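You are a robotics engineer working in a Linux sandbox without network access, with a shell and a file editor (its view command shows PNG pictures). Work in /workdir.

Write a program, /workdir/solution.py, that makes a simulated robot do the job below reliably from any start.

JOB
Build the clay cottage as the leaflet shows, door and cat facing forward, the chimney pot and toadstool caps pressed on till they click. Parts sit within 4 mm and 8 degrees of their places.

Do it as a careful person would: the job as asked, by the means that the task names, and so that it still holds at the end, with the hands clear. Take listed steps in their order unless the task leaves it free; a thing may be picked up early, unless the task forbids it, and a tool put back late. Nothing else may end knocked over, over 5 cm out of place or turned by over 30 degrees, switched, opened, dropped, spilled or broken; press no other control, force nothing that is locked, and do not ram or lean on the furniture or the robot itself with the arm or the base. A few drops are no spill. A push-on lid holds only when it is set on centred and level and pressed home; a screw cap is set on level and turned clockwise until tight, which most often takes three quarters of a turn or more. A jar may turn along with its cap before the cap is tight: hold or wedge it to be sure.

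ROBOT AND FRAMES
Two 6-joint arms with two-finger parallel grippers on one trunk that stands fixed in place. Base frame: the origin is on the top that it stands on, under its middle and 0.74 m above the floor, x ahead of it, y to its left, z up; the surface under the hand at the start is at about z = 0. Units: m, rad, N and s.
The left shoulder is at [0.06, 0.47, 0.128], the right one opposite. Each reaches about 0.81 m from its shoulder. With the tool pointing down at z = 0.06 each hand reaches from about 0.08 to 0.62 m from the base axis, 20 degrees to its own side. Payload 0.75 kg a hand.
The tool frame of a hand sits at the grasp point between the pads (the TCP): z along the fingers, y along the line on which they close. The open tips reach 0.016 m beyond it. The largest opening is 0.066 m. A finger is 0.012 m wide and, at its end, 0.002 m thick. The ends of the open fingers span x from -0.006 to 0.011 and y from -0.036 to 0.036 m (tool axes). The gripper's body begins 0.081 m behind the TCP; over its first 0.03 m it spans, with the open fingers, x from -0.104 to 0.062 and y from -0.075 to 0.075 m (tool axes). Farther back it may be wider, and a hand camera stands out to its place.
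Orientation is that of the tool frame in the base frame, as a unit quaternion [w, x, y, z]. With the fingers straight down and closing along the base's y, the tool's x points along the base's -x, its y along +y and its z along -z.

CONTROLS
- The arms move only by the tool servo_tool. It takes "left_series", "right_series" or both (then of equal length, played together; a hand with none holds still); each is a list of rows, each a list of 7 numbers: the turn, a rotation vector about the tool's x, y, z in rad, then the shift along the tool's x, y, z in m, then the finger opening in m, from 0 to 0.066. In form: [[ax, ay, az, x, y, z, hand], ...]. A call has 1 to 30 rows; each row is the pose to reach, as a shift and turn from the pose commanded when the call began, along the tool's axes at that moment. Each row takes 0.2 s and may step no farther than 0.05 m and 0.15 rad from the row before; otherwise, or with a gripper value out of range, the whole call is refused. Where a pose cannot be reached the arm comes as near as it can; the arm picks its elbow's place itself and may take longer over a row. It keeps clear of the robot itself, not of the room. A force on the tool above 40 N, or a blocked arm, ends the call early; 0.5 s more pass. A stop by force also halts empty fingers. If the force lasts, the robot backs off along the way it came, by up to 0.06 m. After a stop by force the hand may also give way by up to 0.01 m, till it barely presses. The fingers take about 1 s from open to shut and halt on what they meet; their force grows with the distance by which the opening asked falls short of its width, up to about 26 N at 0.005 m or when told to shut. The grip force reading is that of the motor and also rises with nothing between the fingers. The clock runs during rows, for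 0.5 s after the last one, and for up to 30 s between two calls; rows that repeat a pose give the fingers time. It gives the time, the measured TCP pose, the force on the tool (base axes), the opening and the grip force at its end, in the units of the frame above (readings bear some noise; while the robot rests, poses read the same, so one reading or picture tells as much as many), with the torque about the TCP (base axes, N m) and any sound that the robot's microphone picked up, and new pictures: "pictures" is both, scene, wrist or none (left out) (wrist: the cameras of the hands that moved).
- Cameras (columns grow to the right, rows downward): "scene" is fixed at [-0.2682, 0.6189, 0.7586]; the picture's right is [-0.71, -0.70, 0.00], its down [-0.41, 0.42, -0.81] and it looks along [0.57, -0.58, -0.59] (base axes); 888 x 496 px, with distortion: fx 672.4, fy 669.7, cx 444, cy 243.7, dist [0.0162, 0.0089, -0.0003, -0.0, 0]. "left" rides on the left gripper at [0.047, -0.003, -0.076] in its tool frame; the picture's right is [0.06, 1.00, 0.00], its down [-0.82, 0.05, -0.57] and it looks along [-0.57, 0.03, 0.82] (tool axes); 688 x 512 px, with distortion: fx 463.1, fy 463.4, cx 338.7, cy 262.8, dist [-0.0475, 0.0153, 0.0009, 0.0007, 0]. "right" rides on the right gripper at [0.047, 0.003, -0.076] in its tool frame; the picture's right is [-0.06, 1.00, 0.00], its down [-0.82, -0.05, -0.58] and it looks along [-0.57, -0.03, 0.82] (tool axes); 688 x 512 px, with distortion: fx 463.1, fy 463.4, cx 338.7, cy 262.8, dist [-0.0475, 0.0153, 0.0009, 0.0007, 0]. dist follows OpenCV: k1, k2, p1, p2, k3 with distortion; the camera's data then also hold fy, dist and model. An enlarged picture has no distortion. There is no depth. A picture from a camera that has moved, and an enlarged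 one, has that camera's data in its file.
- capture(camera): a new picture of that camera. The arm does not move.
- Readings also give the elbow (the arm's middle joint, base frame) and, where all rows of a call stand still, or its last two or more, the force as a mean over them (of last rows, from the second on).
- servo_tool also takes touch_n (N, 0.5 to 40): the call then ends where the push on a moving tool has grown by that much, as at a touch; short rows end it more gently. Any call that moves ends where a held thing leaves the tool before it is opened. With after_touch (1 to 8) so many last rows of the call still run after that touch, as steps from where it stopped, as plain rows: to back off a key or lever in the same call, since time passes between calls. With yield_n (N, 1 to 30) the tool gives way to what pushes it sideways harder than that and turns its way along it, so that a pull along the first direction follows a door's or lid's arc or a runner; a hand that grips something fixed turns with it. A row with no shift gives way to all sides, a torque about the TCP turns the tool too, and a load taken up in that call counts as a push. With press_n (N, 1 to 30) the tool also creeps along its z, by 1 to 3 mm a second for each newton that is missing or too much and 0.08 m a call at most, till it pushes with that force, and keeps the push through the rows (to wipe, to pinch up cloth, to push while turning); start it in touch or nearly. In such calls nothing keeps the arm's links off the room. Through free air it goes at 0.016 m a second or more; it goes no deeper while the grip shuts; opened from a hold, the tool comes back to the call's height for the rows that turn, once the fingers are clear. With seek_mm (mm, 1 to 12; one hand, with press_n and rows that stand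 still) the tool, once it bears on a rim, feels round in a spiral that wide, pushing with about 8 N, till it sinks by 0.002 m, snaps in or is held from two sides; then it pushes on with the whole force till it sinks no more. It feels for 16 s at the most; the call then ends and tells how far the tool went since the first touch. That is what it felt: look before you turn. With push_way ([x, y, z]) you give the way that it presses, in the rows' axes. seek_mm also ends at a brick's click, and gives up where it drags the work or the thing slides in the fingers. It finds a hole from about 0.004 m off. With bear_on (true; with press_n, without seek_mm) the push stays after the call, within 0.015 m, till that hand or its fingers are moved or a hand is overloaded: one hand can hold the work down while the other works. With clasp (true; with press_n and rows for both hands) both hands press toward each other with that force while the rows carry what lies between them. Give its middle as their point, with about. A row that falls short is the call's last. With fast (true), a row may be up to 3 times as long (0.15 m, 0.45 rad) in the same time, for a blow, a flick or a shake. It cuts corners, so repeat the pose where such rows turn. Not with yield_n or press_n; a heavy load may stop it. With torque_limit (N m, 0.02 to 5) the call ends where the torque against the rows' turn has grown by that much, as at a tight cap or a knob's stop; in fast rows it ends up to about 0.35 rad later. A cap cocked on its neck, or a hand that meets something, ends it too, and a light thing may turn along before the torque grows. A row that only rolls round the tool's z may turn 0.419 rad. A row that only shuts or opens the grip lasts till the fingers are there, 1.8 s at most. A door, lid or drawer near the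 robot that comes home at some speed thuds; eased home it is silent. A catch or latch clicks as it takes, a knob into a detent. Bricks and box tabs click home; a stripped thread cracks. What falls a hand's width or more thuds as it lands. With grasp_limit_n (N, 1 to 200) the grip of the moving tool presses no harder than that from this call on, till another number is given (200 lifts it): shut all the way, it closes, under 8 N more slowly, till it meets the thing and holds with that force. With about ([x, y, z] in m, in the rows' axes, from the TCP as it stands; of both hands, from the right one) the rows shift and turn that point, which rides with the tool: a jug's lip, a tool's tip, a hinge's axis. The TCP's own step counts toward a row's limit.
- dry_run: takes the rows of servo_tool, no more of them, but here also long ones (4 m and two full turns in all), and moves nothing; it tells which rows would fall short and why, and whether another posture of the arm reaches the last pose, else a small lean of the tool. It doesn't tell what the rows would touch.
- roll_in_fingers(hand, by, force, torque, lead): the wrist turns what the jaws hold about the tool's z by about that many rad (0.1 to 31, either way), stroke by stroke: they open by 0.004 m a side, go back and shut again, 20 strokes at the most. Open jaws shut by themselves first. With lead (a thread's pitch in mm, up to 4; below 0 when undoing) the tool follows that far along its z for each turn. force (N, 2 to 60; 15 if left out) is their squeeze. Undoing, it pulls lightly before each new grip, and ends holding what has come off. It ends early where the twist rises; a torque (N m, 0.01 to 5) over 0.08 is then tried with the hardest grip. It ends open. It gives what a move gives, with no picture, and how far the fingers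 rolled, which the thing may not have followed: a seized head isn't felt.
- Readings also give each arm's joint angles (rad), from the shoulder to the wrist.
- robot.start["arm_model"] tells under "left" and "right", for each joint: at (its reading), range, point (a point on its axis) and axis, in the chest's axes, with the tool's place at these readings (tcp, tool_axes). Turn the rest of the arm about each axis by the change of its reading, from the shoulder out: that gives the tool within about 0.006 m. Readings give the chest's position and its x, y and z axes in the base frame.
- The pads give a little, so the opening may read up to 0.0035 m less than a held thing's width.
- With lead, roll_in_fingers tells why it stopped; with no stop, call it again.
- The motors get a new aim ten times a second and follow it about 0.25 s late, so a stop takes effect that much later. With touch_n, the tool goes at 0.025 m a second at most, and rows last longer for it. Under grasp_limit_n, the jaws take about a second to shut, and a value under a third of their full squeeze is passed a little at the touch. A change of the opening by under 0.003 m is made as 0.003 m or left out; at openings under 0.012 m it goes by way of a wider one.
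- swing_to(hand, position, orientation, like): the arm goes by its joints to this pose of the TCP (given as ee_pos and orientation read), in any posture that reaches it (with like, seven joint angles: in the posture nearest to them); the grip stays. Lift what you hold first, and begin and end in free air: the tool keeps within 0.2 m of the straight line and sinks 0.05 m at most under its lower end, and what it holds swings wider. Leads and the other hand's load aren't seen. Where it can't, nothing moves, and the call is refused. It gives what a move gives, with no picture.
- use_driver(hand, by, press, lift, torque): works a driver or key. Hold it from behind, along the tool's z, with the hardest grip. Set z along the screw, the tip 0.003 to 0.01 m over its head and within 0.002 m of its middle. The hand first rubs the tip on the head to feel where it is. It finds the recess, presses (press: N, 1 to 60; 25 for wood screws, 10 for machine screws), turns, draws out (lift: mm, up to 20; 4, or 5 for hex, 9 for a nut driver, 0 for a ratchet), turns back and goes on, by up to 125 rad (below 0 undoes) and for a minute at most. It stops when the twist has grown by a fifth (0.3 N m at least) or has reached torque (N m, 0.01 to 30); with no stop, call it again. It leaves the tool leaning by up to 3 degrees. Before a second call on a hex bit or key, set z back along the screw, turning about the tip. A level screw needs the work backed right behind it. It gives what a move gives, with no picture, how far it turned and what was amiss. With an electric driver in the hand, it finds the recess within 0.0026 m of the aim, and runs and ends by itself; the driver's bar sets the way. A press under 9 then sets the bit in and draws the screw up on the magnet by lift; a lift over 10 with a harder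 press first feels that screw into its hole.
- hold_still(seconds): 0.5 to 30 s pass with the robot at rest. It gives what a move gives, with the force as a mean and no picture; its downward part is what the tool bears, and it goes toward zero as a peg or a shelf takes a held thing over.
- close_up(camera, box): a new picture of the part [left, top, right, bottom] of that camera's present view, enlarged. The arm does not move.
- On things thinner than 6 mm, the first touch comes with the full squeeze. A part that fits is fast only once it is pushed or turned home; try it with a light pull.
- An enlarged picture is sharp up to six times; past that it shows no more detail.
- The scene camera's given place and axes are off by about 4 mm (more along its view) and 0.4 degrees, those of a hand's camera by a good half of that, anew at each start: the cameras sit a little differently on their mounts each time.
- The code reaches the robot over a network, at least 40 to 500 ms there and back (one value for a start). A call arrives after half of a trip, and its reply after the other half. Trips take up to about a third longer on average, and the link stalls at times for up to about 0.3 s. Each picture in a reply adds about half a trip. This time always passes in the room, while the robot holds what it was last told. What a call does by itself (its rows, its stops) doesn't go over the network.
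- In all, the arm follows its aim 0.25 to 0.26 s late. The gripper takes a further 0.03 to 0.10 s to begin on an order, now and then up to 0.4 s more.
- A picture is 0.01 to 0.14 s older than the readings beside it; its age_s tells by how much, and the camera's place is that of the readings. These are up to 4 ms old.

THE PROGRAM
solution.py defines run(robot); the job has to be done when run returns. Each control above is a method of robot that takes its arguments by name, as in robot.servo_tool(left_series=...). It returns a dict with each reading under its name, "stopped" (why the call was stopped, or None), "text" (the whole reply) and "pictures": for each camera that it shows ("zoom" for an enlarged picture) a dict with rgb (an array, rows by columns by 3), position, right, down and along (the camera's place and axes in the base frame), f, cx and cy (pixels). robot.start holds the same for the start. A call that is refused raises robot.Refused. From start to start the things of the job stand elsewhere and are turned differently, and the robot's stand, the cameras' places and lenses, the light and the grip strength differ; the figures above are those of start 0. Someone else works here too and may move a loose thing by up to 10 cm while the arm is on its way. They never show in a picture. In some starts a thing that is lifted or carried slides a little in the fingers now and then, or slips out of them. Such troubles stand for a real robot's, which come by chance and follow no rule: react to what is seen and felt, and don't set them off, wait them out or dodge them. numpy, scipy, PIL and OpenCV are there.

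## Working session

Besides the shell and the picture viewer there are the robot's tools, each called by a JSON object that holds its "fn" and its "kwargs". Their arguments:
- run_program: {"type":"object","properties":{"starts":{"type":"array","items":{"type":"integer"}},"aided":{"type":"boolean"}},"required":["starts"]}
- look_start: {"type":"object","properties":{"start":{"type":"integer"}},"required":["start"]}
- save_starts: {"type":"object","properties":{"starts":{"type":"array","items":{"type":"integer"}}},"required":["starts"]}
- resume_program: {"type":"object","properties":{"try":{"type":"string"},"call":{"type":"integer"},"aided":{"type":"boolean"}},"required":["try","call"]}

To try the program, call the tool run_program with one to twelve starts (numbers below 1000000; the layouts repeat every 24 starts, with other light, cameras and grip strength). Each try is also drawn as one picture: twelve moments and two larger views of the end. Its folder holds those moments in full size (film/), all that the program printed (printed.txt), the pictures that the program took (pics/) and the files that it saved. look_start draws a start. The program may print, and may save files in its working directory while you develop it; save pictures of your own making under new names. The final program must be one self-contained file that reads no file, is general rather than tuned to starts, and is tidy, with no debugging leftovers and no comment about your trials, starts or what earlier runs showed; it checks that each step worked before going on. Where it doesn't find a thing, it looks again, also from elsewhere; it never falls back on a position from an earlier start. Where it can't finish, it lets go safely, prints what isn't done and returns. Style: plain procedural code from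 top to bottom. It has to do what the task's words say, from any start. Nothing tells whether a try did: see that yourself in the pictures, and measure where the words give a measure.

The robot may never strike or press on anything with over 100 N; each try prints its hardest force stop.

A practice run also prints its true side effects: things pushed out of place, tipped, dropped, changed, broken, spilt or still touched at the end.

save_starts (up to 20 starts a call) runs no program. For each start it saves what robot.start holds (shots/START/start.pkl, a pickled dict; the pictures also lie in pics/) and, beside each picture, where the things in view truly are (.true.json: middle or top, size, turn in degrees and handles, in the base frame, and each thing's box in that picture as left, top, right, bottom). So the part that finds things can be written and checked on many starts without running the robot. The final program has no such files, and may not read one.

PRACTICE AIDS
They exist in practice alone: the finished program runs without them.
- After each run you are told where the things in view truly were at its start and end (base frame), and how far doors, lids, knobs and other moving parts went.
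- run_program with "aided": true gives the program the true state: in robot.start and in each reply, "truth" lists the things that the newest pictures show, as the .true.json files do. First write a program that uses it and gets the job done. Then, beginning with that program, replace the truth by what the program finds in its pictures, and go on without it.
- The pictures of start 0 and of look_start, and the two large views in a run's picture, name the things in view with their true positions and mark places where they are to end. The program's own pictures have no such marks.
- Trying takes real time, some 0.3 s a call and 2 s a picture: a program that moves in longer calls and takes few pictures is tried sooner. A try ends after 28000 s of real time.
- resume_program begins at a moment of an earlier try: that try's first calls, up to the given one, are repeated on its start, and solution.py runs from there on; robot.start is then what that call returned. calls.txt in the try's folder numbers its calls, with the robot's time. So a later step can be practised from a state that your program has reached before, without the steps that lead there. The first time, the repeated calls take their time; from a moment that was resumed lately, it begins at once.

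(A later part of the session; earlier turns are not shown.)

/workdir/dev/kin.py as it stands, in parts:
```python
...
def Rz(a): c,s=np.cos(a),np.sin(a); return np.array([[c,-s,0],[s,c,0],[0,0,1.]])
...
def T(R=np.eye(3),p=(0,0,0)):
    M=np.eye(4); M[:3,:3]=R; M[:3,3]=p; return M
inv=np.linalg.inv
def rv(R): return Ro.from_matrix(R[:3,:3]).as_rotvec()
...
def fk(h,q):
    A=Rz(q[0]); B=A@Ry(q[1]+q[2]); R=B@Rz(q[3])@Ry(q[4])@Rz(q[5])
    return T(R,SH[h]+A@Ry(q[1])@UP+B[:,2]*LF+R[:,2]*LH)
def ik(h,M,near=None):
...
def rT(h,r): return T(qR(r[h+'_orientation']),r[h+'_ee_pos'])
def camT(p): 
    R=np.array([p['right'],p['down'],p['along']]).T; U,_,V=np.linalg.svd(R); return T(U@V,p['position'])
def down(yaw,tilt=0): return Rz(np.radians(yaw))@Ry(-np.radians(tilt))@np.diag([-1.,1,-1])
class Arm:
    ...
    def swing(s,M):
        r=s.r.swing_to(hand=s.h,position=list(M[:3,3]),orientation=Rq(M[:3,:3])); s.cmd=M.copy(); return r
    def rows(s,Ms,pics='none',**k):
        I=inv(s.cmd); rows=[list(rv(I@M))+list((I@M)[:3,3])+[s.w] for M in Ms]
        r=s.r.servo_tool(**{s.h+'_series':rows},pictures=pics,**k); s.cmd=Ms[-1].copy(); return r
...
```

View /workdir/v/a.png

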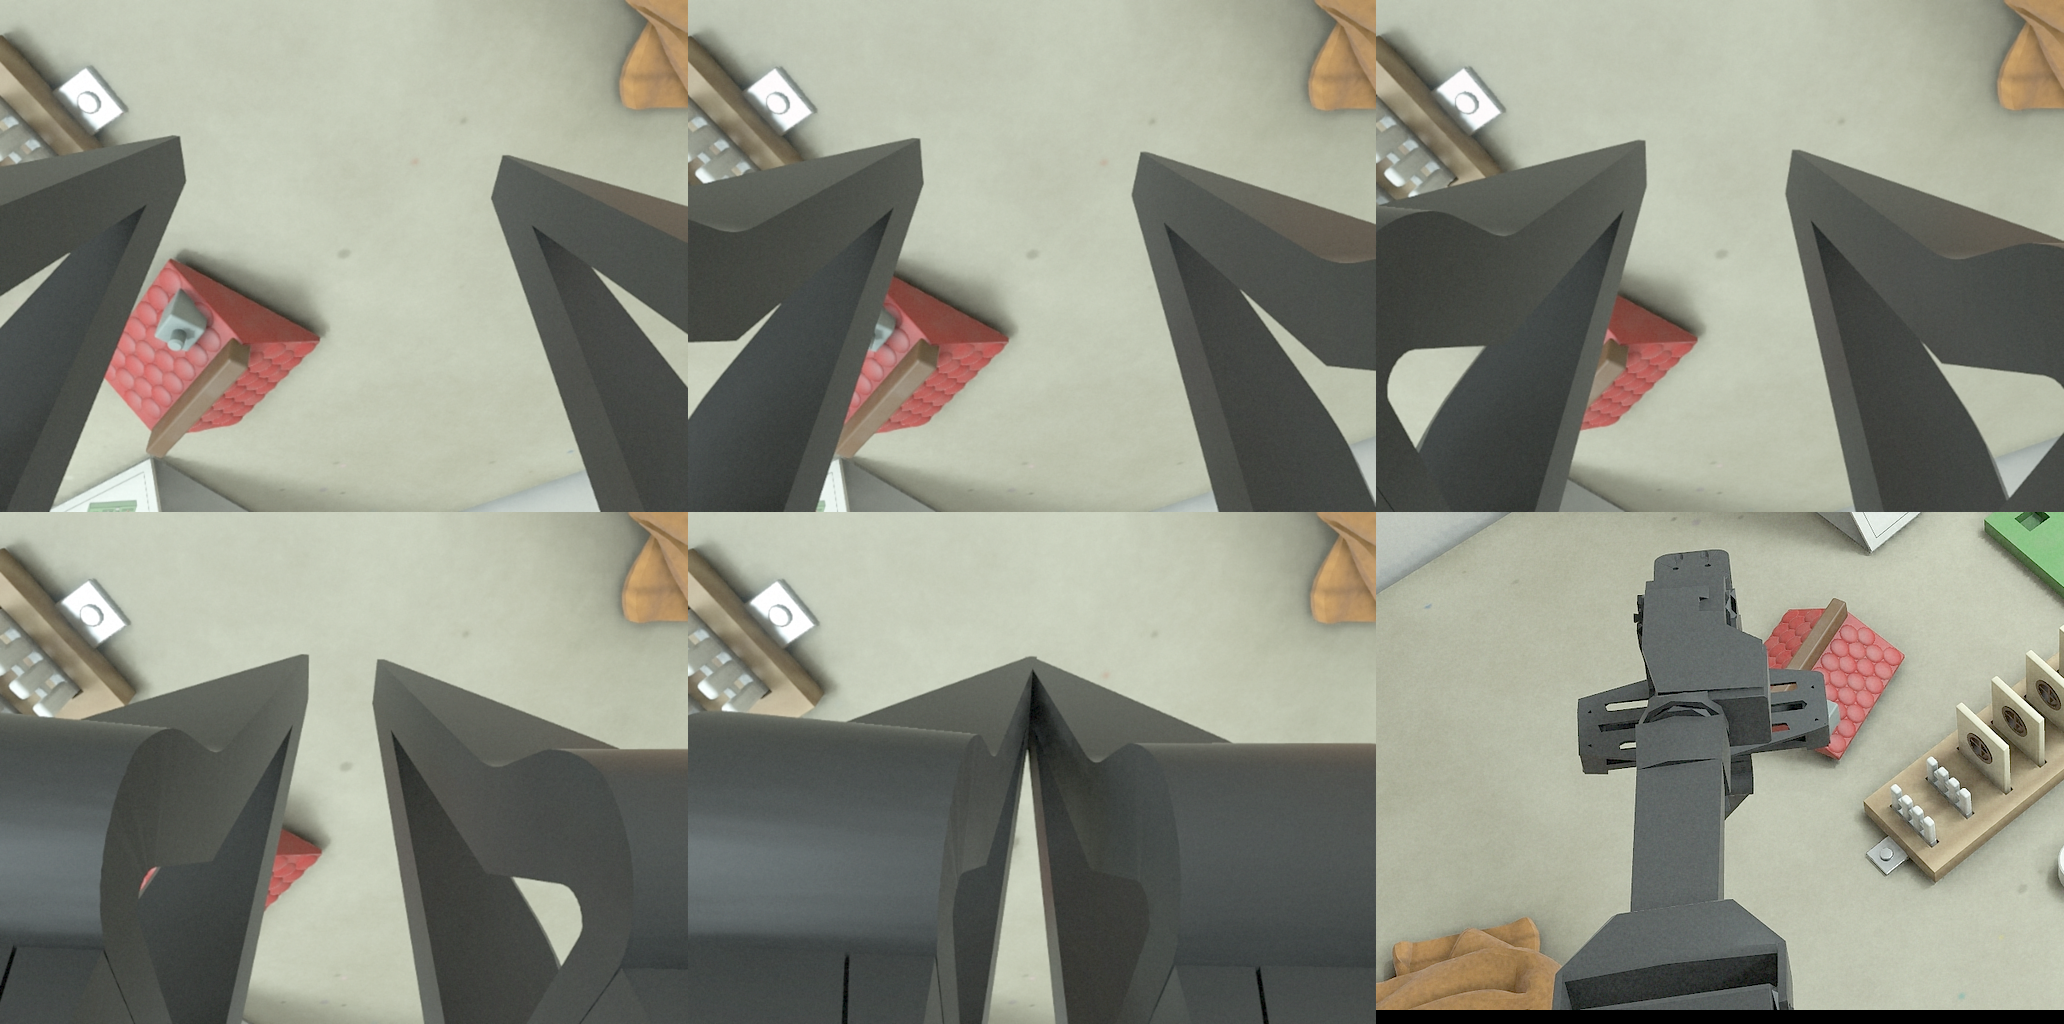

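```bash
cd /workdir
cat > dev/vis.py <<'E'
import numpy as np, cv2
from types import SimpleNamespace as NS
from scipy.spatial import ConvexHull
from kin import *
def twist(x): return T(Ro.from_rotvec(x[3:]).as_matrix(),x[:3])
def untwist(M): return np.r_[M[:3,3],rv(M)]
def apply(M,P): return P@M[:3,:3].T+M[:3,3]
def skew(p): return np.array([[0,-p[2],p[1]],[p[2],0,-p[0]],[-p[1],p[0],0]])
def adj(M):
    A=np.zeros((6,6)); A[:3,:3]=A[3:,3:]=M[:3,:3]; A[:3,3:]=skew(M[:3,3])@M[:3,:3]; return A
def unit(v): return v/(np.linalg.norm(v,axis=-1,keepdims=True)+1e-12)
def view(p):
    rgb=p['rgb']; K=np.array([[p['f'],0,p['cx']],[0,p['f'],p['cy']],[0,0,1.]])
    if 'dist' in p:
        K0=K.copy(); K0[1,1]=p['fy']
        m=cv2.initUndistortRectifyMap(K0,np.array(p['dist'],float),None,K,rgb.shape[1::-1],cv2.CV_32FC1)
        rgb=cv2.remap(rgb,m[0],m[1],cv2.INTER_CUBIC,borderMode=cv2.BORDER_REPLICATE)
    return NS(rgb=rgb.astype(np.float32),f=p['f'],c=np.array([p['cx'],p['cy']]),read=camT(p),free=np.ones(rgb.shape[:2],bool))
def project(v,P): return P[...,:2]/np.maximum(P[...,2:],1e-3)*v.f+v.c
def ring(x,y,z,a,b=None,n=32):
    t=np.arange(n)*2*np.pi/n; return np.c_[x+a*np.cos(t),y+(b or a)*np.sin(t),np.full(n,z)]/1000
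def rect(x,y,z,a,b): return np.array([[x-a/2,y-b/2,z],[x+a/2,y-b/2,z],[x+a/2,y+b/2,z],[x-a/2,y+b/2,z]])/1000
def sample(img,U):
    return cv2.remap(img,U[...,0].astype(np.float32),U[...,1].astype(np.float32),cv2.INTER_LINEAR,borderMode=cv2.BORDER_REPLICATE)
E
cat > /tmp/lawnfit.py <<'E'
import sys,pickle,glob; sys.path.insert(0,'/workdir/dev')
from vis import *
from scipy.optimize import least_squares
np.set_printoptions(linewidth=200,precision=2,suppress=True)
H=[ring(-25+a,15+b,16,7.5) for a in(-36,36) for b in(-36,36)]+[ring(72,4,16,7.5),ring(60,50,16,7.5),ring(-25,15,16,19.5)]
H+=[rect(-25,-21,16,53,7),rect(-25,51,16,53,7),rect(-61,15,16,7,53),rect(11,15,16,7,53),rect(-66,-62,16,45,7),rect(16,-62,16,45,7),rect(68,-50,16,23,19),rect(0,0,16,196,152)]
P=[];N=[];ID=[]
for i,h in enumerate(H):
    for a,b in zip(h,np.roll(h,-1,0)):
        L=np.linalg.norm(b-a); n=max(1,int(L/.002)); d=(b-a)/L
        for t in ([0] if n==1 else np.linspace(.001/L,1-.001/L,n)):
            P.append(a+(b-a)*t); N.append(unit(a-h.mean(0)) if n==1 else [d[1],-d[0],0]); ID.append(i)
P,N,ID=map(np.array,(P,N,ID))
def match(v,X,R):
    u=project(v,apply(X,P)); t=unit(project(v,apply(X,P+np.cross([0,0,1e-4],N)))-u); n=np.c_[t[:,1],-t[:,0]]
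    n*=np.sign(np.sum(n*(project(v,apply(X,P+N*1e-4))-u),1))[:,None]
    s=np.arange(-R-2,R+3); U=u[:,None]+s[None,:,None]*n[:,None]
    I=sum(sample(v.rgb,U+k*t[:,None]) for k in(-1,0,1))/3
    G=I[...,1]; gr=G-.5*(I[...,0]+I[...,2]); f=np.where((ID==14)[:,None],-gr,G)
    e=f[:,2:]-f[:,:-2]; 
    ok=(u[:,0]>8)&(u[:,0]<680)&(u[:,1]>8)&(u[:,1]<504)&(sample(v.dark,u)<.01)
    cam=inv(X)[:3,3]; ok&=(ID<14)|(np.sum((cam-P)*N,1)<0)
    sc=e[:,1:-1]*np.exp(-.5*(s[2:-2]/R)**2); k=sc.argmax(1)+1; i=np.arange(len(P)); a,b,c=e[i,k-1],e[i,k],e[i,k+1]
    ok&=(b>8)&(b>=a)&(b>=c); off=s[k+1]+.5*(a-c)/np.minimum(a-2*b+c,-1e-6)
    return ok,u+n*off[:,None],n,e[:,1:-1]
def fit(v,X):
    ok,tg,n,e=match(v,X,60); u=project(v,apply(X,P)); vis=(u[:,0]>8)&(u[:,0]<680)&(u[:,1]>8)&(u[:,1]<504)
    gr=cv2.GaussianBlur(((v.rgb[...,1]>1.25*v.rgb[...,0])*np.clip(v.rgb[...,1]/100,0,1)).astype(np.float32),(0,0),2)
    best=None; uo=project(v,apply(X,P+N*.002)); ui=project(v,apply(X,P-N*.002)); sg=np.where(ID==14,-1,1)
    D=np.array([(a,b) for a in range(-70,71,3) for b in range(-70,71,3)])
    S=((sample(gr,uo[None]+D[:,None])-sample(gr,ui[None]+D[:,None]))*sg*vis).sum(1); d=D[S.argmax()]
    X=T(Ro.from_rotvec([-d[1]/v.f,d[0]/v.f,0]).as_matrix())@X
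    for R in (12,8,5,3,2,2):
        ok,tg,n,_=match(v,X,R)
        f=lambda x:np.sum((project(v,apply(X@twist(x),P[ok]))-tg[ok])*n[ok],1)
        r=least_squares(f,np.zeros(6),loss='cauchy',f_scale=R/5,x_scale=[1e-3]*3+[1e-2]*3); X=X@twist(r.x)
    scale=np.sum((project(v,apply(X,P+N*1e-3))-project(v,apply(X,P)))*n,1)
    return X,r.fun,ID[ok],N[ok],-r.fun/scale[ok]
out={}; RES=[]
for f in sorted(glob.glob('runs/009*/Z.pkl')):
    Z=pickle.load(open(f,'rb')); O=[]
    for M,r in Z:
        v=view(r['pictures']['right']); t=[t for t in r['truth'] if 'lawn' in t['name']]
        if not t: continue
        t=t[0]; W=T(Rz(np.radians(t['yaw'])),[*t['centre'][:2],0])
        d=((v.rgb.max(2)<60)&(v.rgb[...,1]<1.3*v.rgb[...,0]+2)).astype(np.uint8); v.dark=cv2.dilate(cv2.morphologyEx(d,cv2.MORPH_OPEN,np.ones((15,15))),np.ones((21,21))).astype(np.float32)
        X,res,ids,nn,mm=fit(v,inv(v.read)@W); C=W@inv(X); RES.append((ids,nn,mm))
        tool=rT('right',r); true=C@inv(v.read)@tool
        O.append((M,{k:x for k,x in r.items() if k!='pictures'},v.read,X,W,np.median(abs(res)),len(res)))
        if len(O)<7: print(len(res),np.median(abs(res)).round(2),'dp',(true-tool)[:3,3]*1000,'dr',np.degrees(rv(true@inv(tool))))
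    out[f]=O; print(f,np.array([o[5] for o in O]))
pickle.dump(out,open('/tmp/cal.pkl','wb'))
ids,nn,mm=[np.concatenate(x) for x in zip(*RES)]
for i in range(15):
    k=(ids==i)&(abs(mm)<.5); A=np.c_[nn[k,:2],nn[k,0]**2,nn[k,1]**2]; print(i,np.linalg.lstsq(A,mm[k],rcond=None)[0])
E
python3 /tmp/lawnfit.py
```

```text
Traceback (most recent call last):
  File "/tmp/lawnfit.py", line 47, in <module>
    X,res,ids,nn,mm=fit(v,inv(v.read)@W); C=W@inv(X); RES.append((ids,nn,mm))
                    ~~~^^^^^^^^^^^^^^^^^
  File "/tmp/lawnfit.py", line 36, in fit
    r=least_squares(f,np.zeros(6),loss='cauchy',f_scale=R/5,x_scale=[1e-3]*3+[1e-2]*3); X=X@twist(r.x)
  File "/tmp/lawnfit.py", line 35, in <lambda>
    f=lambda x:np.sum((project(v,apply(X@twist(x),P[ok]))-tg[ok])*n[ok],1)
                                                  ~^^^^
IndexError: boolean index did not match indexed array along axis 1; size of axis is 3 but size of corresponding boolean axis is 944
```

```bash
cd /workdir; python3 - <<'E'
s=open('dev/vis.py').read()
s=s[:s.index('def sample')]+'''def sample(img,U):
    W=U.reshape(-1,U.shape[-2],2).astype(np.float32)
    return cv2.remap(img,W,None,cv2.INTER_LINEAR,borderMode=cv2.BORDER_REPLICATE).reshape(U.shape[:-1]+img.shape[2:])
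'''
open('dev/vis.py','w').write(s)
E
python3 /tmp/lawnfit.py
```

```text
527 0.24 dp [-0.84  5.37  3.13] dr [ 0.46 -1.13  0.86]
536 0.28 dp [-2.73  7.76  1.48] dr [ 0.4  -0.82  0.98]
598 0.29 dp [-6.58  5.84  1.84] dr [ 0.55 -1.11  0.99]
559 0.25 dp [-6.56  5.37  0.4 ] dr [ 0.75 -0.93  1.07]
533 0.26 dp [-0.83  7.11  0.8 ] dr [ 0.53 -0.98  0.95]
627 0.3 dp [-1.35  6.01  3.05] dr [ 0.53 -0.76  1.15]
runs/009_start10/Z.pkl [0.24 0.28 0.29 0.25 0.26 0.3  0.31 0.28 0.22 0.3  0.37 0.23 0.21 0.28 0.38 0.34 0.29 0.3  0.24 0.32 0.29 0.27 0.33 0.24 0.22 0.25 0.3  0.28 0.27 0.36 0.23 0.32 0.22 0.25 0.28 0.19]
595 0.29 dp [ 0.72 -3.24  0.47] dr [-1.63  0.4   3.03]
595 0.21 dp [ 6.8  -3.94  0.15] dr [-1.77 -0.74  2.74]
500 0.26 dp [ 5.68 -2.59  3.18] dr [-2.23 -0.89  2.14]
490 0.29 dp [ 0.57 -5.69 -1.14] dr [-1.95 -0.34  3.07]
562 0.25 dp [ 5.05 -3.42  1.57] dr [-1.58  0.19  2.67]
570 0.23 dp [ 3.05 -3.27  1.21] dr [-1.96  0.    2.49]
runs/009_start2/Z.pkl [0.29 0.21 0.26 0.29 0.25 0.23 0.31 0.3  0.24 0.32 0.39 0.24 0.27 0.28 0.31 0.25 0.24 0.31 0.28 0.27 0.25 0.31 0.35 0.28 0.3  0.34 0.23 0.23 0.35 0.3  0.27 0.2  0.22 0.23 0.29 0.23]
521 0.22 dp [ 3.83 -6.18  2.83] dr [-1.69  0.18  0.44]
480 0.22 dp [ 4.2  -6.62  2.44] dr [-1.64 -0.23  0.44]
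546 0.19 dp [ 2.88 -7.04  0.12] dr [-1.75  0.05  0.98]
515 0.19 dp [ 5.57 -7.26  0.74] dr [-1.62 -0.4   0.38]
586 0.25 dp [ 4.22 -6.32  2.54] dr [-1.71 -0.45  0.41]
501 0.17 dp [ 3.99 -5.64  2.5 ] dr [-1.68 -0.74  0.22]
runs/009_start7/Z.pkl [0.22 0.22 0.19 0.19 0.25 0.17 0.25 0.21 0.22 0.16 0.25 0.27 0.21 0.25 0.24 0.22 0.22 0.23 0.26 0.21 0.23 0.21 0.24 0.23 0.26 0.24 0.25 0.2  0.25 0.28 0.27 0.23 0.26 0.25 0.28 0.24]
0 [-0.02 -0.03 -0.29 -0.3 ]
1 [-0.    0.04 -0.27 -0.3 ]
2 [ 0.03 -0.02 -0.31 -0.3 ]
3 [ 0.01  0.03 -0.3  -0.28]
4 [ 0.02  0.02 -0.3  -0.29]
5 [ 0.    0.05 -0.29 -0.29]
6 [ 0.01  0.   -0.1  -0.09]
7 [ 0.01 -0.03 -0.12 -0.23]
8 [ 0.    0.03 -0.12 -0.22]
9 [-0.02 -0.   -0.22 -0.11]
10 [ 0.03  0.01 -0.22 -0.11]
11 [-0.03 -0.05 -0.1  -0.24]
12 [ 0.02 -0.05 -0.13 -0.23]
13 [ 0.03 -0.01 -0.12 -0.1 ]
14 [-0.01 -0.    0.02  0.02]
```

```bash
cd /workdir; cat > /tmp/cal.py <<'E'
import sys,pickle,glob; sys.path.insert(0,'/workdir/dev')
from vis import *
from scipy.optimize import least_squares
np.set_printoptions(linewidth=200,precision=2,suppress=True)
out=pickle.load(open('/tmp/cal.pkl','rb')); h='right'
def frames(q):
    A=Rz(q[0]); B=A@Ry(q[1]+q[2]); C=B@Rz(q[3]); R=C@Ry(q[4]); e=SH[h]+A@Ry(q[1])@UP; w=e+B[:,2]*LF
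    return np.array([[0,0,1],A[:,1],A[:,1],B[:,2],C[:,1],R[:,2]]),np.array([SH[h],SH[h],e,e,w,w]),R@Rz(q[5])
def grav(q):
    ax,pt,R=frames(q); ms=[(.8,(pt[1]+pt[2])/2,1),(.7,(pt[2]+pt[4])/2,2),(.8,pt[4]+R@[-.01,0,.07],5)]
    return np.array([sum(m*np.cross(c-pt[j],[0,0,-9.81])@ax[j] for m,c,k in ms if k>=j) for j in range(6)])
for f,O in out.items():
    Mt=[inv(rT(h,o[1]))@o[2] for o in O]; mount=T(Ro.from_matrix([m[:3,:3] for m in Mt]).mean().as_matrix(),np.mean([m[:3,3] for m in Mt],0))
    Q=np.array([ik(h,o[2]@inv(mount)) for o in O]); G=np.array([grav(q) for q in Q]); D=np.sign(np.diff(np.vstack([Q[:1],Q]),axis=0))
    Qc=np.array([ik(h,o[0]) for o in O])
    keys=sorted({tuple(o[4][:2,3]) for o in O}); ki=[keys.index(tuple(o[4][:2,3])) for o in O]
    print(f,'mount',mount[:3,3]*1000,keys)
    for name,use in [('off',(0,0,0,0)),('grav',(1,0,0,0)),('grav+sgn',(1,1,0,0)),('all',(1,1,1,0)),('all+base',(1,1,1,1))]:
        def res(x,prior=True):
            r=[]
            for o,q,g,d,k in zip(O,Q,G,D,ki):
                free=np.abs(g)<.05
                dq=x[:6]+use[0]*x[6:12]*g+use[1]*x[12:18]*np.tanh(g/.05)+use[2]*x[18:24]*d
                F=twist(use[3]*x[30:36])@fk(h,q+dq); C=F@mount@twist(x[24:30]); W=o[4]@twist(np.r_[x[36+3*k:38+3*k],0,0,0,x[38+3*k]])
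                Ct=W@inv(o[3]); Ft=Ct@inv(mount@twist(x[24:30]))
                r.append(np.r_[(Ft-F)[:3,3]/.0005,rv(Ft@inv(F))/.002])
            if not prior: return np.array(r)
            return np.r_[np.ravel(r),x[:6]/.05,x[6:12]/.02,x[12:24]/.01,x[24:27]/.003,x[27:30]/.005,x[30:33]/.003,x[33:36]/.01,x[36:]/np.tile([.0004,.0004,.005],len(keys))]
        s=least_squares(res,np.zeros(36+3*len(keys)),x_scale=.01); r=res(s.x,0); x=s.x*1000
        print(' ',name.ljust(9),'rms mm',r[:,:3].std(0)*.5,'deg',np.degrees(r[:,3:].std(0)*.002))
        if name in('all','grav'): print('     off',x[:6],'grav',x[6:12],'\n     sgn',x[12:18],'dir',x[18:24],'mount',x[24:30])
    A=lambda j:np.c_[np.ones(len(Q)),G[:,j],D[:,j]]
    print('  follow',[np.linalg.lstsq(A(j),(Q-Qc)[:,j]*1000,rcond=None)[0].round(1).tolist() for j in range(6)], 'G',G.mean(0),G.std(0))
E
python3 /tmp/cal.py
```

```text
runs/009_start10/Z.pkl mount [ 47.     2.45 -75.43] [(np.float64(0.317), np.float64(-0.099))]
  off       rms mm [0.38 0.32 0.24] deg [0.1  0.11 0.05]
  grav      rms mm [0.41 0.33 0.21] deg [0.09 0.1  0.05]
     off [ 11.66  -4.48   7.3   -9.59 -23.96 -10.03] grav [ 0.    0.14  0.16 -6.02 -1.56 -1.77] 
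     sgn [ 0.  0. -0. -0.  0. -0.] dir [-0.  0.  0. -0. -0. -0.] mount [ 2.57 -0.88 -3.38 -1.86 -0.77 -1.08]
  grav+sgn  rms mm [0.41 0.33 0.21] deg [0.09 0.1  0.05]
  all       rms mm [0.41 0.33 0.22] deg [0.09 0.1  0.05]
     off [ 11.65  -4.25   6.35  -9.64 -23.82  -9.96] grav [-0.    0.09  0.41 -5.19 -0.3   0.01] 
     sgn [-0.   -0.17  0.25 -0.21 -0.33 -0.28] dir [ 0.11  0.12 -0.08 -0.15 -0.27 -0.07] mount [ 2.57 -0.91 -3.33 -1.86 -0.73 -1.05]
  all+base  rms mm [0.31 0.3  0.18] deg [0.08 0.09 0.04]
  follow [[-2.6, 0.0, -2.9], [6.6, 1.7, -11.4], [10.5, -1.2, -5.0], [1.0, 15.1, -3.0], [0.8, 14.1, -2.1], [-2.6, 79.9, -4.4]] G [ 0.    5.81  3.29 -0.01  0.02  0.  ] [0.   1.02 0.09 0.12 0.1  0.01]
runs/009_start2/Z.pkl mount [ 46.74   2.52 -75.5 ] [(np.float64(0.267), np.float64(-0.117))]
  off       rms mm [0.39 0.31 0.45] deg [0.11 0.18 0.09]
  grav      rms mm [0.41 0.33 0.39] deg [0.12 0.18 0.08]
     off [ -2.55   4.35  -2.98 -24.7   24.99 -28.05] grav [-0.   -0.46  0.68 -3.97 -2.43 10.61] 
     sgn [ 0. -0.  0.  0. -0. -0.] dir [ 0. -0. -0.  0.  0. -0.] mount [0.97 1.83 0.61 0.07 3.13 1.71]
  grav+sgn  rms mm [0.42 0.32 0.39] deg [0.12 0.18 0.08]
  all       rms mm [0.41 0.33 0.38] deg [0.12 0.18 0.09]
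     off [ -2.58   3.87  -4.97 -24.66  25.1  -28.17] grav [-0.   -0.36  1.25 -9.33  2.72  1.35] 
     sgn [ 0.    0.15 -0.2   0.82 -0.63  1.12] dir [-0.15 -0.11  0.23 -0.11  0.15 -0.  ] mount [ 0.96  1.82  0.6  -0.05  3.07  1.66]
  all+base  rms mm [0.39 0.29 0.25] deg [0.11 0.17 0.06]
  follow [[-1.6, 0.0, -2.3], [1.1, 2.4, -11.2], [14.0, -2.0, -6.9], [-0.4, 17.9, -1.9], [0.4, 17.7, -2.3], [-0.7, 55.0, -3.5]] G [ 0.    5.61  3.24 -0.   -0.02 -0.  ] [0.   0.96 0.1  0.13 0.07 0.02]
runs/009_start7/Z.pkl mount [ 47.02   3.25 -75.45] [(np.float64(0.222), np.float64(-0.095)), (np.float64(0.286), np.float64(-0.109))]
  off       rms mm [0.64 0.31 0.52] deg [0.1  0.44 0.06]
  grav      rms mm [0.64 0.29 0.49] deg [0.11 0.44 0.05]
     off [ -6.52  11.61  -1.24 -16.32  28.33   4.18] grav [ 0.   -0.57 -1.97 -6.58  3.82 15.45] 
     sgn [-0.  0.  0. -0.  0. -0.] dir [ 0. -0. -0. -0.  0.  0.] mount [-0.68  0.13 -2.7  -2.48  0.43  0.46]
  grav+sgn  rms mm [0.66 0.29 0.48] deg [0.11 0.43 0.05]
  all       rms mm [0.66 0.29 0.49] deg [0.11 0.42 0.06]
     off [ -6.57  10.4   -4.98 -16.25  28.28   3.96] grav [-0.   -0.46 -0.62  5.74 -7.35 -0.34] 
     sgn [ 0.    0.42 -0.2  -1.4   1.37  1.59] dir [ 0.19 -0.54 -0.75  0.77 -0.84  0.61] mount [-0.69  0.17 -2.72 -2.74  0.35  0.41]
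  all+base  rms mm [0.7  0.32 0.43] deg [0.12 0.4  0.07]
  follow [[2.4, 0.0, -1.9], [6.0, 1.2, -9.8], [24.5, -4.5, -6.8], [-0.8, 11.2, -2.9], [-1.4, 12.5, -2.3], [3.6, 34.6, -4.8]] G [ 0.    5.09  3.27 -0.01  0.03  0.  ] [0.   1.03 0.1  0.12 0.11 0.01]
```

```bash
cd /workdir; cat >> /tmp/cal.py <<'E'
    use=(0,0,0,0); s=least_squares(res,np.zeros(36+3*len(keys)),x_scale=.01); r=res(s.x,0)
    if 'start10' not in f:
      for i,(a,q,g,k,o) in enumerate(zip(r,Q,G,ki,O)):
        if i%2==0 or 'start7' in f: print('@',i,k,a[:3]*.5,np.degrees(a[3:]*.002),q[3:],g[3:],o[6])
E
python3 /tmp/cal.py | grep '^@' | tail -36
```

```text
@ 0 1 [-0.28  0.04  0.3 ] [ 0.09  0.02 -0.05] [-0.05  1.57 -0.15] [ 0.01 -0.03 -0.  ] 521
@ 1 1 [ 0.23 -0.15  0.05] [0.15 0.02 0.05] [-0.17  1.4   0.46] [ 0.12  0.03 -0.01] 480
@ 2 1 [-0.21  0.28 -0.1 ] [-0.04 -0.13  0.04] [0.14 1.03 0.17] [-0.04  0.15  0.01] 546
@ 3 1 [ 0.21 -0.23 -0.1 ] [-0.01  0.16  0.1 ] [-0.39  0.85  0.3 ] [ 0.14  0.21 -0.02] 515
@ 4 1 [ 0.08  0.36 -0.06] [ 0.07 -0.06  0.01] [-0.09  1.62  0.35] [ 0.08 -0.03 -0.01] 586
@ 5 1 [ 0.38  0.34 -0.03] [ 0.06 -0.    0.02] [-0.29  1.46  1.19] [ 0.22 -0.04 -0.02] 501
@ 6 1 [ 0.43 -0.36 -0.12] [0.15 0.04 0.08] [-0.08  1.35 -0.16] [ 0.03  0.1  -0.01] 540
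@ 7 1 [-0.11  0.25 -0.07] [ 0.11  0.01 -0.03] [0.07 1.18 0.04] [-0.03  0.08  0.  ] 573
@ 8 1 [ 0.47  0.74 -0.02] [0.   0.01 0.05] [-0.36  1.62  0.97] [ 0.25 -0.13 -0.04] 605
@ 9 0 [2.92 0.05 2.11] [-0.21  2.51 -0.  ] [0.32 0.89 1.57] [-0.05  0.09  0.01] 62
@ 10 0 [-0.54  0.2  -0.23] [ 0.07 -0.33  0.04] [-0.03  1.49  2.04] [ 0.08 -0.05 -0.  ] 561
@ 11 0 [ 0.29 -0.08  0.29] [ 0.08 -0.09  0.08] [-0.16  1.09  1.15] [ 0.13  0.06 -0.  ] 580
@ 12 0 [ 0.23  0.4  -0.4 ] [ 0.05  0.03 -0.01] [ 0.14  1.49 -0.54] [-0.11  0.02  0.01] 591
@ 13 0 [0.74 0.21 0.14] [ 0.24  0.16 -0.06] [ 0.13  1.76 -0.38] [-0.1  -0.09  0.02] 602
@ 14 0 [ 0.14 -0.08  0.02] [0.01 0.08 0.02] [-0.1   1.06 -0.29] [ 0.02  0.11 -0.01] 630
@ 15 0 [ 0.07 -0.6  -0.24] [ 0.23 -0.07 -0.04] [0.17 1.38 0.6 ] [-0.04  0.02  0.01] 601
@ 16 0 [-0.32 -0.25 -1.11] [ 0.04 -0.32  0.14] [-0.29  1.03  2.41] [0.18 0.02 0.02] 540
@ 17 0 [-1.22  0.11 -0.61] [ 0.01 -0.23 -0.  ] [0.2  1.19 1.2 ] [-0.02  0.12  0.02] 559
@ 18 0 [-0.5  -0.33  0.03] [ 0.09 -0.05  0.01] [ 0.08  1.49 -0.08] [-0.05 -0.02  0.01] 592
@ 19 0 [-0.77  0.07 -0.58] [ 0.   -0.22 -0.03] [ 0.2   1.07 -0.24] [-0.1   0.18  0.01] 584
@ 20 0 [-0.24 -0.39 -0.3 ] [ 0.16 -0.34  0.13] [-0.24  0.88  1.99] [0.16 0.13 0.03] 541
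@ 21 0 [ 0.19 -0.12 -0.48] [-0.09  0.01  0.09] [-0.07  0.84 -0.77] [-0.02  0.25 -0.02] 542
@ 22 0 [-0.53 -0.24 -0.19] [ 0.   -0.16 -0.06] [ 0.29  1.   -0.32] [-0.13  0.15  0.02] 581
@ 23 0 [-0.1   0.07 -0.03] [-0.1  -0.01  0.01] [ 0.14  1.29 -2.02] [-0.14  0.02 -0.01] 538
@ 24 0 [-0.48 -0.34  0.1 ] [ 0.02 -0.19 -0.06] [ 0.08  1.46 -1.66] [-0.12 -0.1   0.01] 472
@ 25 0 [-0.47  0.44  0.34] [-0.   -0.04 -0.08] [ 0.3   1.75 -2.17] [-0.21 -0.25  0.01] 516
@ 26 0 [0.04 0.15 0.54] [-0.17 -0.08  0.08] [ 0.08  1.16 -1.6 ] [-0.11  0.04 -0.01] 497
@ 27 0 [ 0.33  0.21 -0.77] [-0.09  0.02  0.07] [-0.39  1.24 -1.55] [ 0.12  0.06 -0.01] 548
@ 28 0 [-0.19  0.    0.03] [0.01 0.06 0.01] [ 0.22  1.28 -0.91] [-0.16  0.01  0.01] 621
@ 29 0 [0.66 0.44 0.52] [-0.07 -0.05  0.  ] [-0.2   1.52 -1.95] [ 0.04 -0.14  0.02] 527
@ 30 0 [0.73 0.03 0.37] [-0.03  0.11 -0.06] [ 0.02  1.65 -1.43] [-0.09 -0.08  0.01] 541
@ 31 0 [ 0.13 -0.07 -0.28] [-0.01  0.12 -0.02] [-0.    1.26 -0.92] [-0.06  0.07 -0.  ] 583
@ 32 0 [-0.19  0.05  0.46] [-0.09 -0.17 -0.06] [ 0.51  1.28 -1.85] [-0.3  -0.11  0.  ] 525
@ 33 0 [0.16 0.38 0.69] [-0.01 -0.11 -0.06] [-0.04  1.84 -1.08] [-0.05 -0.12  0.02] 607
@ 34 0 [-0.06  0.71  0.06] [-0.18 -0.08  0.04] [ 0.06  1.02 -1.56] [-0.1   0.12 -0.02] 608
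@ 35 0 [ 0.1  -0.29 -0.27] [-0.   -0.03  0.03] [-0.29  1.15 -1.33] [ 0.06  0.07 -0.01] 504
```

```bash
cd /workdir
cat > solution.py <<'E'
import sys,pickle,time; sys.path.insert(0,'/workdir/dev')
from kin import *
def run(robot):
    log={}; a=Arm(robot,'right'); h='right'; rng=np.random.default_rng(0); t0=time.time()
    M0=T(down(20),[.28,-.12,.13]); a.swing(M0)
    up=lambda M,z:T(p=[0,0,z])@M
    def side(M,k): return fk(h,ik(h,M)+k*np.array([.008,0,0,.015,0,.015]))
    k=int(round(robot.start['right_ee_pos'][0]*1e4))
    S={'plain':lambda M:[up(M,z) for z in(.015,.015,.01,.005,0)],
       'slow':lambda M:[up(M,z) for z in(.012,.012,.008,.005,.003,.002,.001,0)],
       'side':lambda M:[side(up(M,.015),1)]*2+[up(M,z) for z in(.01,.005,0)],
       'sideslow':lambda M:[side(up(M,.015),1)]*2+[side(up(M,.015*z),z) for z in(.7,.45,.3,.2,.1,0)],
       'sidefast':lambda M:[side(up(M,.015),1)]*2+[M],
       'wig':lambda M:[side(up(M,.015*z),(-1)**i*z) for i,z in enumerate((1,1,.85,.7,.55,.4,.3,.2,.1,0))]}
    names=list(S); names={2987:names[:2],3217:names[2:4]}.get(k,names[4:])
    for name in names:
        for n in range(16):
            M=T(p=[*rng.uniform(-.001,.001,2),0])@M0
            r=a.rows(S[name](M)); r2=a.rows([up(M,-z) for z in(.002,.004)])
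            log.setdefault(name,[]).append((M,r,r2))
    pickle.dump(log,open('log.pkl','wb'))
E
cat > /tmp/j.py <<'E'
import sys,pickle,glob; sys.path.insert(0,'/workdir/dev')
from kin import *
np.set_printoptions(linewidth=200,precision=2,suppress=True)
for f in sorted(glob.glob('runs/*/log.pkl'))[-3:]:
  for k,S in pickle.load(open(f,'rb')).items():
    tip=lambda M:(M@[0,0,.05,1])[:3]*1000
    P=np.array([tip(rT('right',r))-tip(M) for M,r,_ in S])[1:]; D=np.array([tip(rT('right',r2))-tip(rT('right',r)) for M,r,r2 in S])[1:]
    E=np.array([(ik('right',rT('right',r))-ik('right',M))*1000 for M,r,_ in S])[1:]
    print(k.ljust(8),'mean',P.mean(0),'sd',P.std(0),'then',D.mean(0),D.std(0),'joint sd',E.std(0))
E
```

```text
(no output)
```

{"fn": "run_program", "kwargs": {"starts": [0,1,2]}}

```text
start 0: the program ran to its end; ended at 114 s after 65 calls; force stops 0; side effects: none; picture: runs/010_start0/film.png
truly, at the start (base frame, m): cottage lawn middle [0.162, -0.131, 0.008], turned 13.0 degrees; battery tea light middle [0.14, 0.02, 0.018], turned 72.0 degrees; blue door wall middle [0.215, 0.004, 0.039], turned 0.0 degrees; window wall middle [0.215, 0.039, 0.039], turned 0.0 degrees; window wall middle [0.215, 0.073, 0.039], turned 0.0 degrees; window wall middle [0.215, 0.107, 0.039], turned 0.0 degrees; corner log middle [0.196, -0.346, 0.039], turned -90.0 degrees; corner log middle [0.196, -0.39, 0.039], turned -90.0 degrees; corner log middle [0.244, -0.346, 0.039], turned -90.0 degrees; corner log middle [0.244, -0.39, 0.039], turned -90.0 degrees; cottage roof middle [0.383, 0.071, 0.028], turned -69.0 degrees; toadstool stem middle [0.392, -0.391, 0.023], turned 164.0 degrees; toadstool stem middle [0.221, -0.26, 0.023], turned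 39.0 degrees; picket fence middle [0.215, 0.175, 0.024], turned 0.0 degrees; picket fence middle [0.215, 0.141, 0.024], turned 0.0 degrees; cat figure middle [0.329, -0.238, 0.026], turned 105.0 degrees
truly, at the end (base frame, m): cottage lawn middle [0.162, -0.131, 0.008], turned 13.0 degrees; battery tea light middle [0.14, 0.02, 0.018], turned 72.0 degrees; blue door wall middle [0.215, 0.004, 0.039], turned 0.0 degrees; window wall middle [0.215, 0.039, 0.039], turned 0.0 degrees; window wall middle [0.215, 0.073, 0.039], turned 0.0 degrees; window wall middle [0.215, 0.107, 0.039], turned 0.0 degrees; corner log middle [0.196, -0.346, 0.039], turned -90.0 degrees; corner log middle [0.196, -0.39, 0.039], turned -90.0 degrees; corner log middle [0.244, -0.346, 0.039], turned -90.0 degrees; corner log middle [0.244, -0.39, 0.039], turned -90.0 degrees; cottage roof middle [0.383, 0.071, 0.028], turned -69.0 degrees; toadstool stem middle [0.392, -0.391, 0.023], turned 164.0 degrees; toadstool stem middle [0.221, -0.26, 0.023], turned 39.0 degrees; picket fence middle [0.215, 0.175, 0.024], turned 0.0 degrees; picket fence middle [0.215, 0.141, 0.024], turned 0.0 degrees; cat figure middle [0.329, -0.238, 0.026], turned 105.0 degrees

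start 1: the program ran to its end; ended at 97 s after 65 calls; force stops 0; side effects: none; picture: runs/010_start1/film.png
truly, at the start (base frame, m): cottage lawn middle [0.335, -0.113, 0.008], turned -101.0 degrees; battery tea light middle [0.099, 0.131, 0.018], turned 47.0 degrees; blue door wall middle [0.215, 0.054, 0.039], turned 0.0 degrees; window wall middle [0.215, 0.089, 0.039], turned 0.0 degrees; window wall middle [0.215, 0.123, 0.039], turned 0.0 degrees; window wall middle [0.215, 0.157, 0.039], turned 0.0 degrees; corner log middle [0.196, -0.296, 0.039], turned -90.0 degrees; corner log middle [0.196, -0.34, 0.039], turned -90.0 degrees; corner log middle [0.244, -0.296, 0.039], turned -90.0 degrees; corner log middle [0.244, -0.34, 0.039], turned -90.0 degrees; cottage roof middle [0.35, 0.252, 0.028], turned 146.0 degrees; toadstool stem middle [0.329, -0.249, 0.023], turned 116.0 degrees; toadstool stem middle [0.255, -0.444, 0.023], turned -103.0 degrees; picket fence middle [0.215, 0.225, 0.024], turned 0.0 degrees; picket fence middle [0.215, 0.191, 0.024], turned 0.0 degrees; cat figure middle [0.021, -0.147, 0.026], turned 128.0 degrees
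truly, at the end (base frame, m): cottage lawn middle [0.335, -0.113, 0.008], turned -101.0 degrees; battery tea light middle [0.099, 0.131, 0.018], turned 47.0 degrees; blue door wall middle [0.215, 0.054, 0.039], turned 0.0 degrees; window wall middle [0.215, 0.089, 0.039], turned 0.0 degrees; window wall middle [0.215, 0.123, 0.039], turned 0.0 degrees; window wall middle [0.215, 0.157, 0.039], turned 0.0 degrees; corner log middle [0.196, -0.296, 0.039], turned -90.0 degrees; corner log middle [0.196, -0.34, 0.039], turned -90.0 degrees; corner log middle [0.244, -0.296, 0.039], turned -90.0 degrees; corner log middle [0.244, -0.34, 0.039], turned -90.0 degrees; cottage roof middle [0.35, 0.252, 0.028], turned 146.0 degrees; toadstool stem middle [0.329, -0.249, 0.023], turned 116.0 degrees; toadstool stem middle [0.255, -0.444, 0.023], turned -103.0 degrees; picket fence middle [0.215, 0.225, 0.024], turned 0.0 degrees; picket fence middle [0.215, 0.191, 0.024], turned 0.0 degrees; cat figure middle [0.021, -0.147, 0.026], turned 128.0 degrees

start 2: the program ran to its end; ended at 100 s after 65 calls; force stops 0; side effects: none; picture: runs/010_start2/film.png
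truly, at the start (base frame, m): cottage lawn middle [0.267, -0.117, 0.008], turned -86.0 degrees; battery tea light middle [0.349, 0.201, 0.018], turned 86.0 degrees; blue door wall middle [0.215, 0.054, 0.039], turned 0.0 degrees; window wall middle [0.215, 0.089, 0.039], turned 0.0 degrees; window wall middle [0.215, 0.123, 0.039], turned 0.0 degrees; window wall middle [0.215, 0.157, 0.039], turned 0.0 degrees; corner log middle [0.196, -0.296, 0.039], turned -90.0 degrees; corner log middle [0.196, -0.34, 0.039], turned -90.0 degrees; corner log middle [0.244, -0.296, 0.039], turned -90.0 degrees; corner log middle [0.244, -0.34, 0.039], turned -90.0 degrees; cottage roof middle [0.355, 0.062, 0.028], turned -78.0 degrees; toadstool stem middle [-0.01, -0.246, 0.023], turned 115.0 degrees; toadstool stem middle [0.406, -0.224, 0.023], turned -111.0 degrees; picket fence middle [0.215, 0.225, 0.024], turned 0.0 degrees; picket fence middle [0.215, 0.191, 0.024], turned 0.0 degrees; cat figure middle [0.331, -0.32, 0.026], turned -19.0 degrees
truly, at the end (base frame, m): cottage lawn middle [0.267, -0.117, 0.008], turned -86.0 degrees; battery tea light middle [0.349, 0.201, 0.018], turned 86.0 degrees; blue door wall middle [0.215, 0.054, 0.039], turned 0.0 degrees; window wall middle [0.215, 0.089, 0.039], turned 0.0 degrees; window wall middle [0.215, 0.123, 0.039], turned 0.0 degrees; window wall middle [0.215, 0.157, 0.039], turned 0.0 degrees; corner log middle [0.196, -0.296, 0.039], turned -90.0 degrees; corner log middle [0.196, -0.34, 0.039], turned -90.0 degrees; corner log middle [0.244, -0.296, 0.039], turned -90.0 degrees; corner log middle [0.244, -0.34, 0.039], turned -90.0 degrees; cottage roof middle [0.355, 0.062, 0.028], turned -78.0 degrees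; toadstool stem middle [-0.01, -0.246, 0.023], turned 115.0 degrees; toadstool stem middle [0.406, -0.224, 0.023], turned -111.0 degrees; picket fence middle [0.215, 0.225, 0.024], turned 0.0 degrees; picket fence middle [0.215, 0.191, 0.024], turned 0.0 degrees; cat figure middle [0.331, -0.32, 0.026], turned -19.0 degrees
```

```bash
cd /workdir; python3 /tmp/j.py
```

```text
plain    mean [-0.45 -1.64 -4.91] sd [0.56 0.64 1.42] then [ 0.15  0.38 -2.61] [0.37 0.63 1.06] joint sd [0.95 2.51 3.32 0.55 2.8  0.87]
slow     mean [-0.57 -1.34 -5.49] sd [0.55 0.51 1.03] then [ 0.15  0.3  -2.59] [0.34 0.55 0.59] joint sd [1.07 2.34 2.63 0.68 2.   1.67]
side     mean [-1.89 -1.2  -5.08] sd [0.49 0.44 1.2 ] then [ 0.11 -0.01 -2.69] [0.4  0.45 0.65] joint sd [1.56 2.48 3.11 2.82 2.81 2.38]
sideslow mean [-2.2  -1.01 -5.17] sd [0.34 0.29 0.66] then [ 0.24  0.23 -2.42] [0.26 0.39 0.56] joint sd [0.93 1.35 2.2  1.07 2.66 0.98]
sidefast mean [-2.91 -0.13 -4.83] sd [0.73 0.71 1.55] then [ 0.58 -0.15 -2.53] [0.51 0.56 0.89] joint sd [1.93 2.71 2.73 1.76 2.75 2.71]
wig      mean [-0.87 -0.83 -4.37] sd [0.36 0.45 0.89] then [ 0.08 -0.02 -2.41] [0.36 0.59 0.8 ] joint sd [1.22 1.07 2.89 1.53 2.74 2.72]
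```

```bash
cd /workdir
cat > /tmp/k.py <<'E'
import sys,pickle,glob,json; sys.path.insert(0,'/workdir/dev')
from vis import *
np.set_printoptions(linewidth=200,precision=3,suppress=True)
h='right'
def jac(q):
    A=Rz(q[0]); B=A@Ry(q[1]+q[2]); C=B@Rz(q[3]); R=C@Ry(q[4]); e=SH[h]+A@Ry(q[1])@UP; w=e+B[:,2]*LF
    ax,pt=np.array([[0,0,1],A[:,1],A[:,1],B[:,2],C[:,1],R[:,2]]),np.array([SH[h],SH[h],e,e,w,w])
    return np.vstack([np.cross(ax,fk(h,q)[:3,3]-pt).T,ax.T])
for f in sorted(glob.glob('runs/009*/Z.pkl')):
    Z=pickle.load(open(f,'rb')); E=[];Tq=[]
    for M,r in Z:
        q=ik(h,rT(h,r)); E.append(q-ik(h,M)); Tq.append(jac(q).T@np.r_[r['right_wrist_force'],r['right_moment']])
    E,Tq=np.array(E),np.array(Tq)
    print([ (np.polyfit(E[:,j],Tq[:,j],1).round(1).tolist(),np.corrcoef(E[:,j],Tq[:,j])[0,1].round(2).item()) for j in range(6)])
from scipy.optimize import least_squares
d=pickle.load(open('shots/0/start.pkl','rb')); v=view(d['pictures']['scene'])
U=np.array([[365,280],[517,190],[470,56],[297,118]])
def cor(x): return apply(T(Rz(x[2])@Ry(x[3]),[x[0],x[1],0]),np.array([[0,x[4],0],[0,-x[4],0],[0,-x[4],x[5]],[0,x[4],x[5]]]))
s=least_squares(lambda x:(project(v,apply(inv(v.read),cor(x)))-U).ravel(),[.5,0,0,.5,.2,.25]); print(s.x,s.fun,cor(s.x))
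ims=[]
for st in range(24):
    d=pickle.load(open(f'shots/{st}/start.pkl','rb')); v=view(d['pictures']['scene'])
    w=[t for t in json.load(open(f'shots/{st}/pics/000_scene.true.json'))['things'] if 'door' in t['name']][0]['centre']
    u=project(v,apply(inv(v.read),cor(s.x)+[w[0]-.215,w[1]-.004,0])); im=v.rgb[:,:,::-1].astype(np.uint8).copy()
    cv2.polylines(im,[u.astype(np.int32)],True,(0,0,255),2); im=cv2.resize(im,None,fx=.42,fy=.42,interpolation=cv2.INTER_AREA); cv2.putText(im,str(st),(5,20),0,.7,(0,255,255),2); ims.append(im)
cv2.imwrite('v/a.png',np.vstack([np.hstack(ims[i:i+4]) for i in range(0,24,4)]))
E
python3 /tmp/k.py
```

```text
[([7.8, -0.1], 0.11), ([4.3, 0.2], 0.1), ([223.5, -1.8], 0.81), ([5.5, -0.0], 0.2), ([-69.2, -0.1], -0.29), ([0.3, 0.0], 0.06)]
[([-6.3, -0.0], -0.06), ([-1.1, 0.2], -0.02), ([220.5, -1.6], 0.9), ([-5.3, -0.0], -0.16), ([-142.3, 0.0], -0.52), ([0.9, 0.0], 0.18)]
[([31.0, 0.0], 0.27), ([-13.7, 0.4], -0.34), ([223.6, -1.9], 0.96), ([7.1, -0.0], 0.29), ([-180.9, -0.2], -0.74), ([1.3, -0.0], 0.25)]
[ 0.491 -0.163 -0.003  0.516  0.213  0.302] [-0.314 -0.759  0.413  0.892 -0.381 -1.269  0.286  1.06 ] [[ 0.492  0.05   0.   ]
 [ 0.491 -0.377  0.   ]
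 [ 0.64  -0.377  0.263]
 [ 0.641  0.05   0.263]]
```

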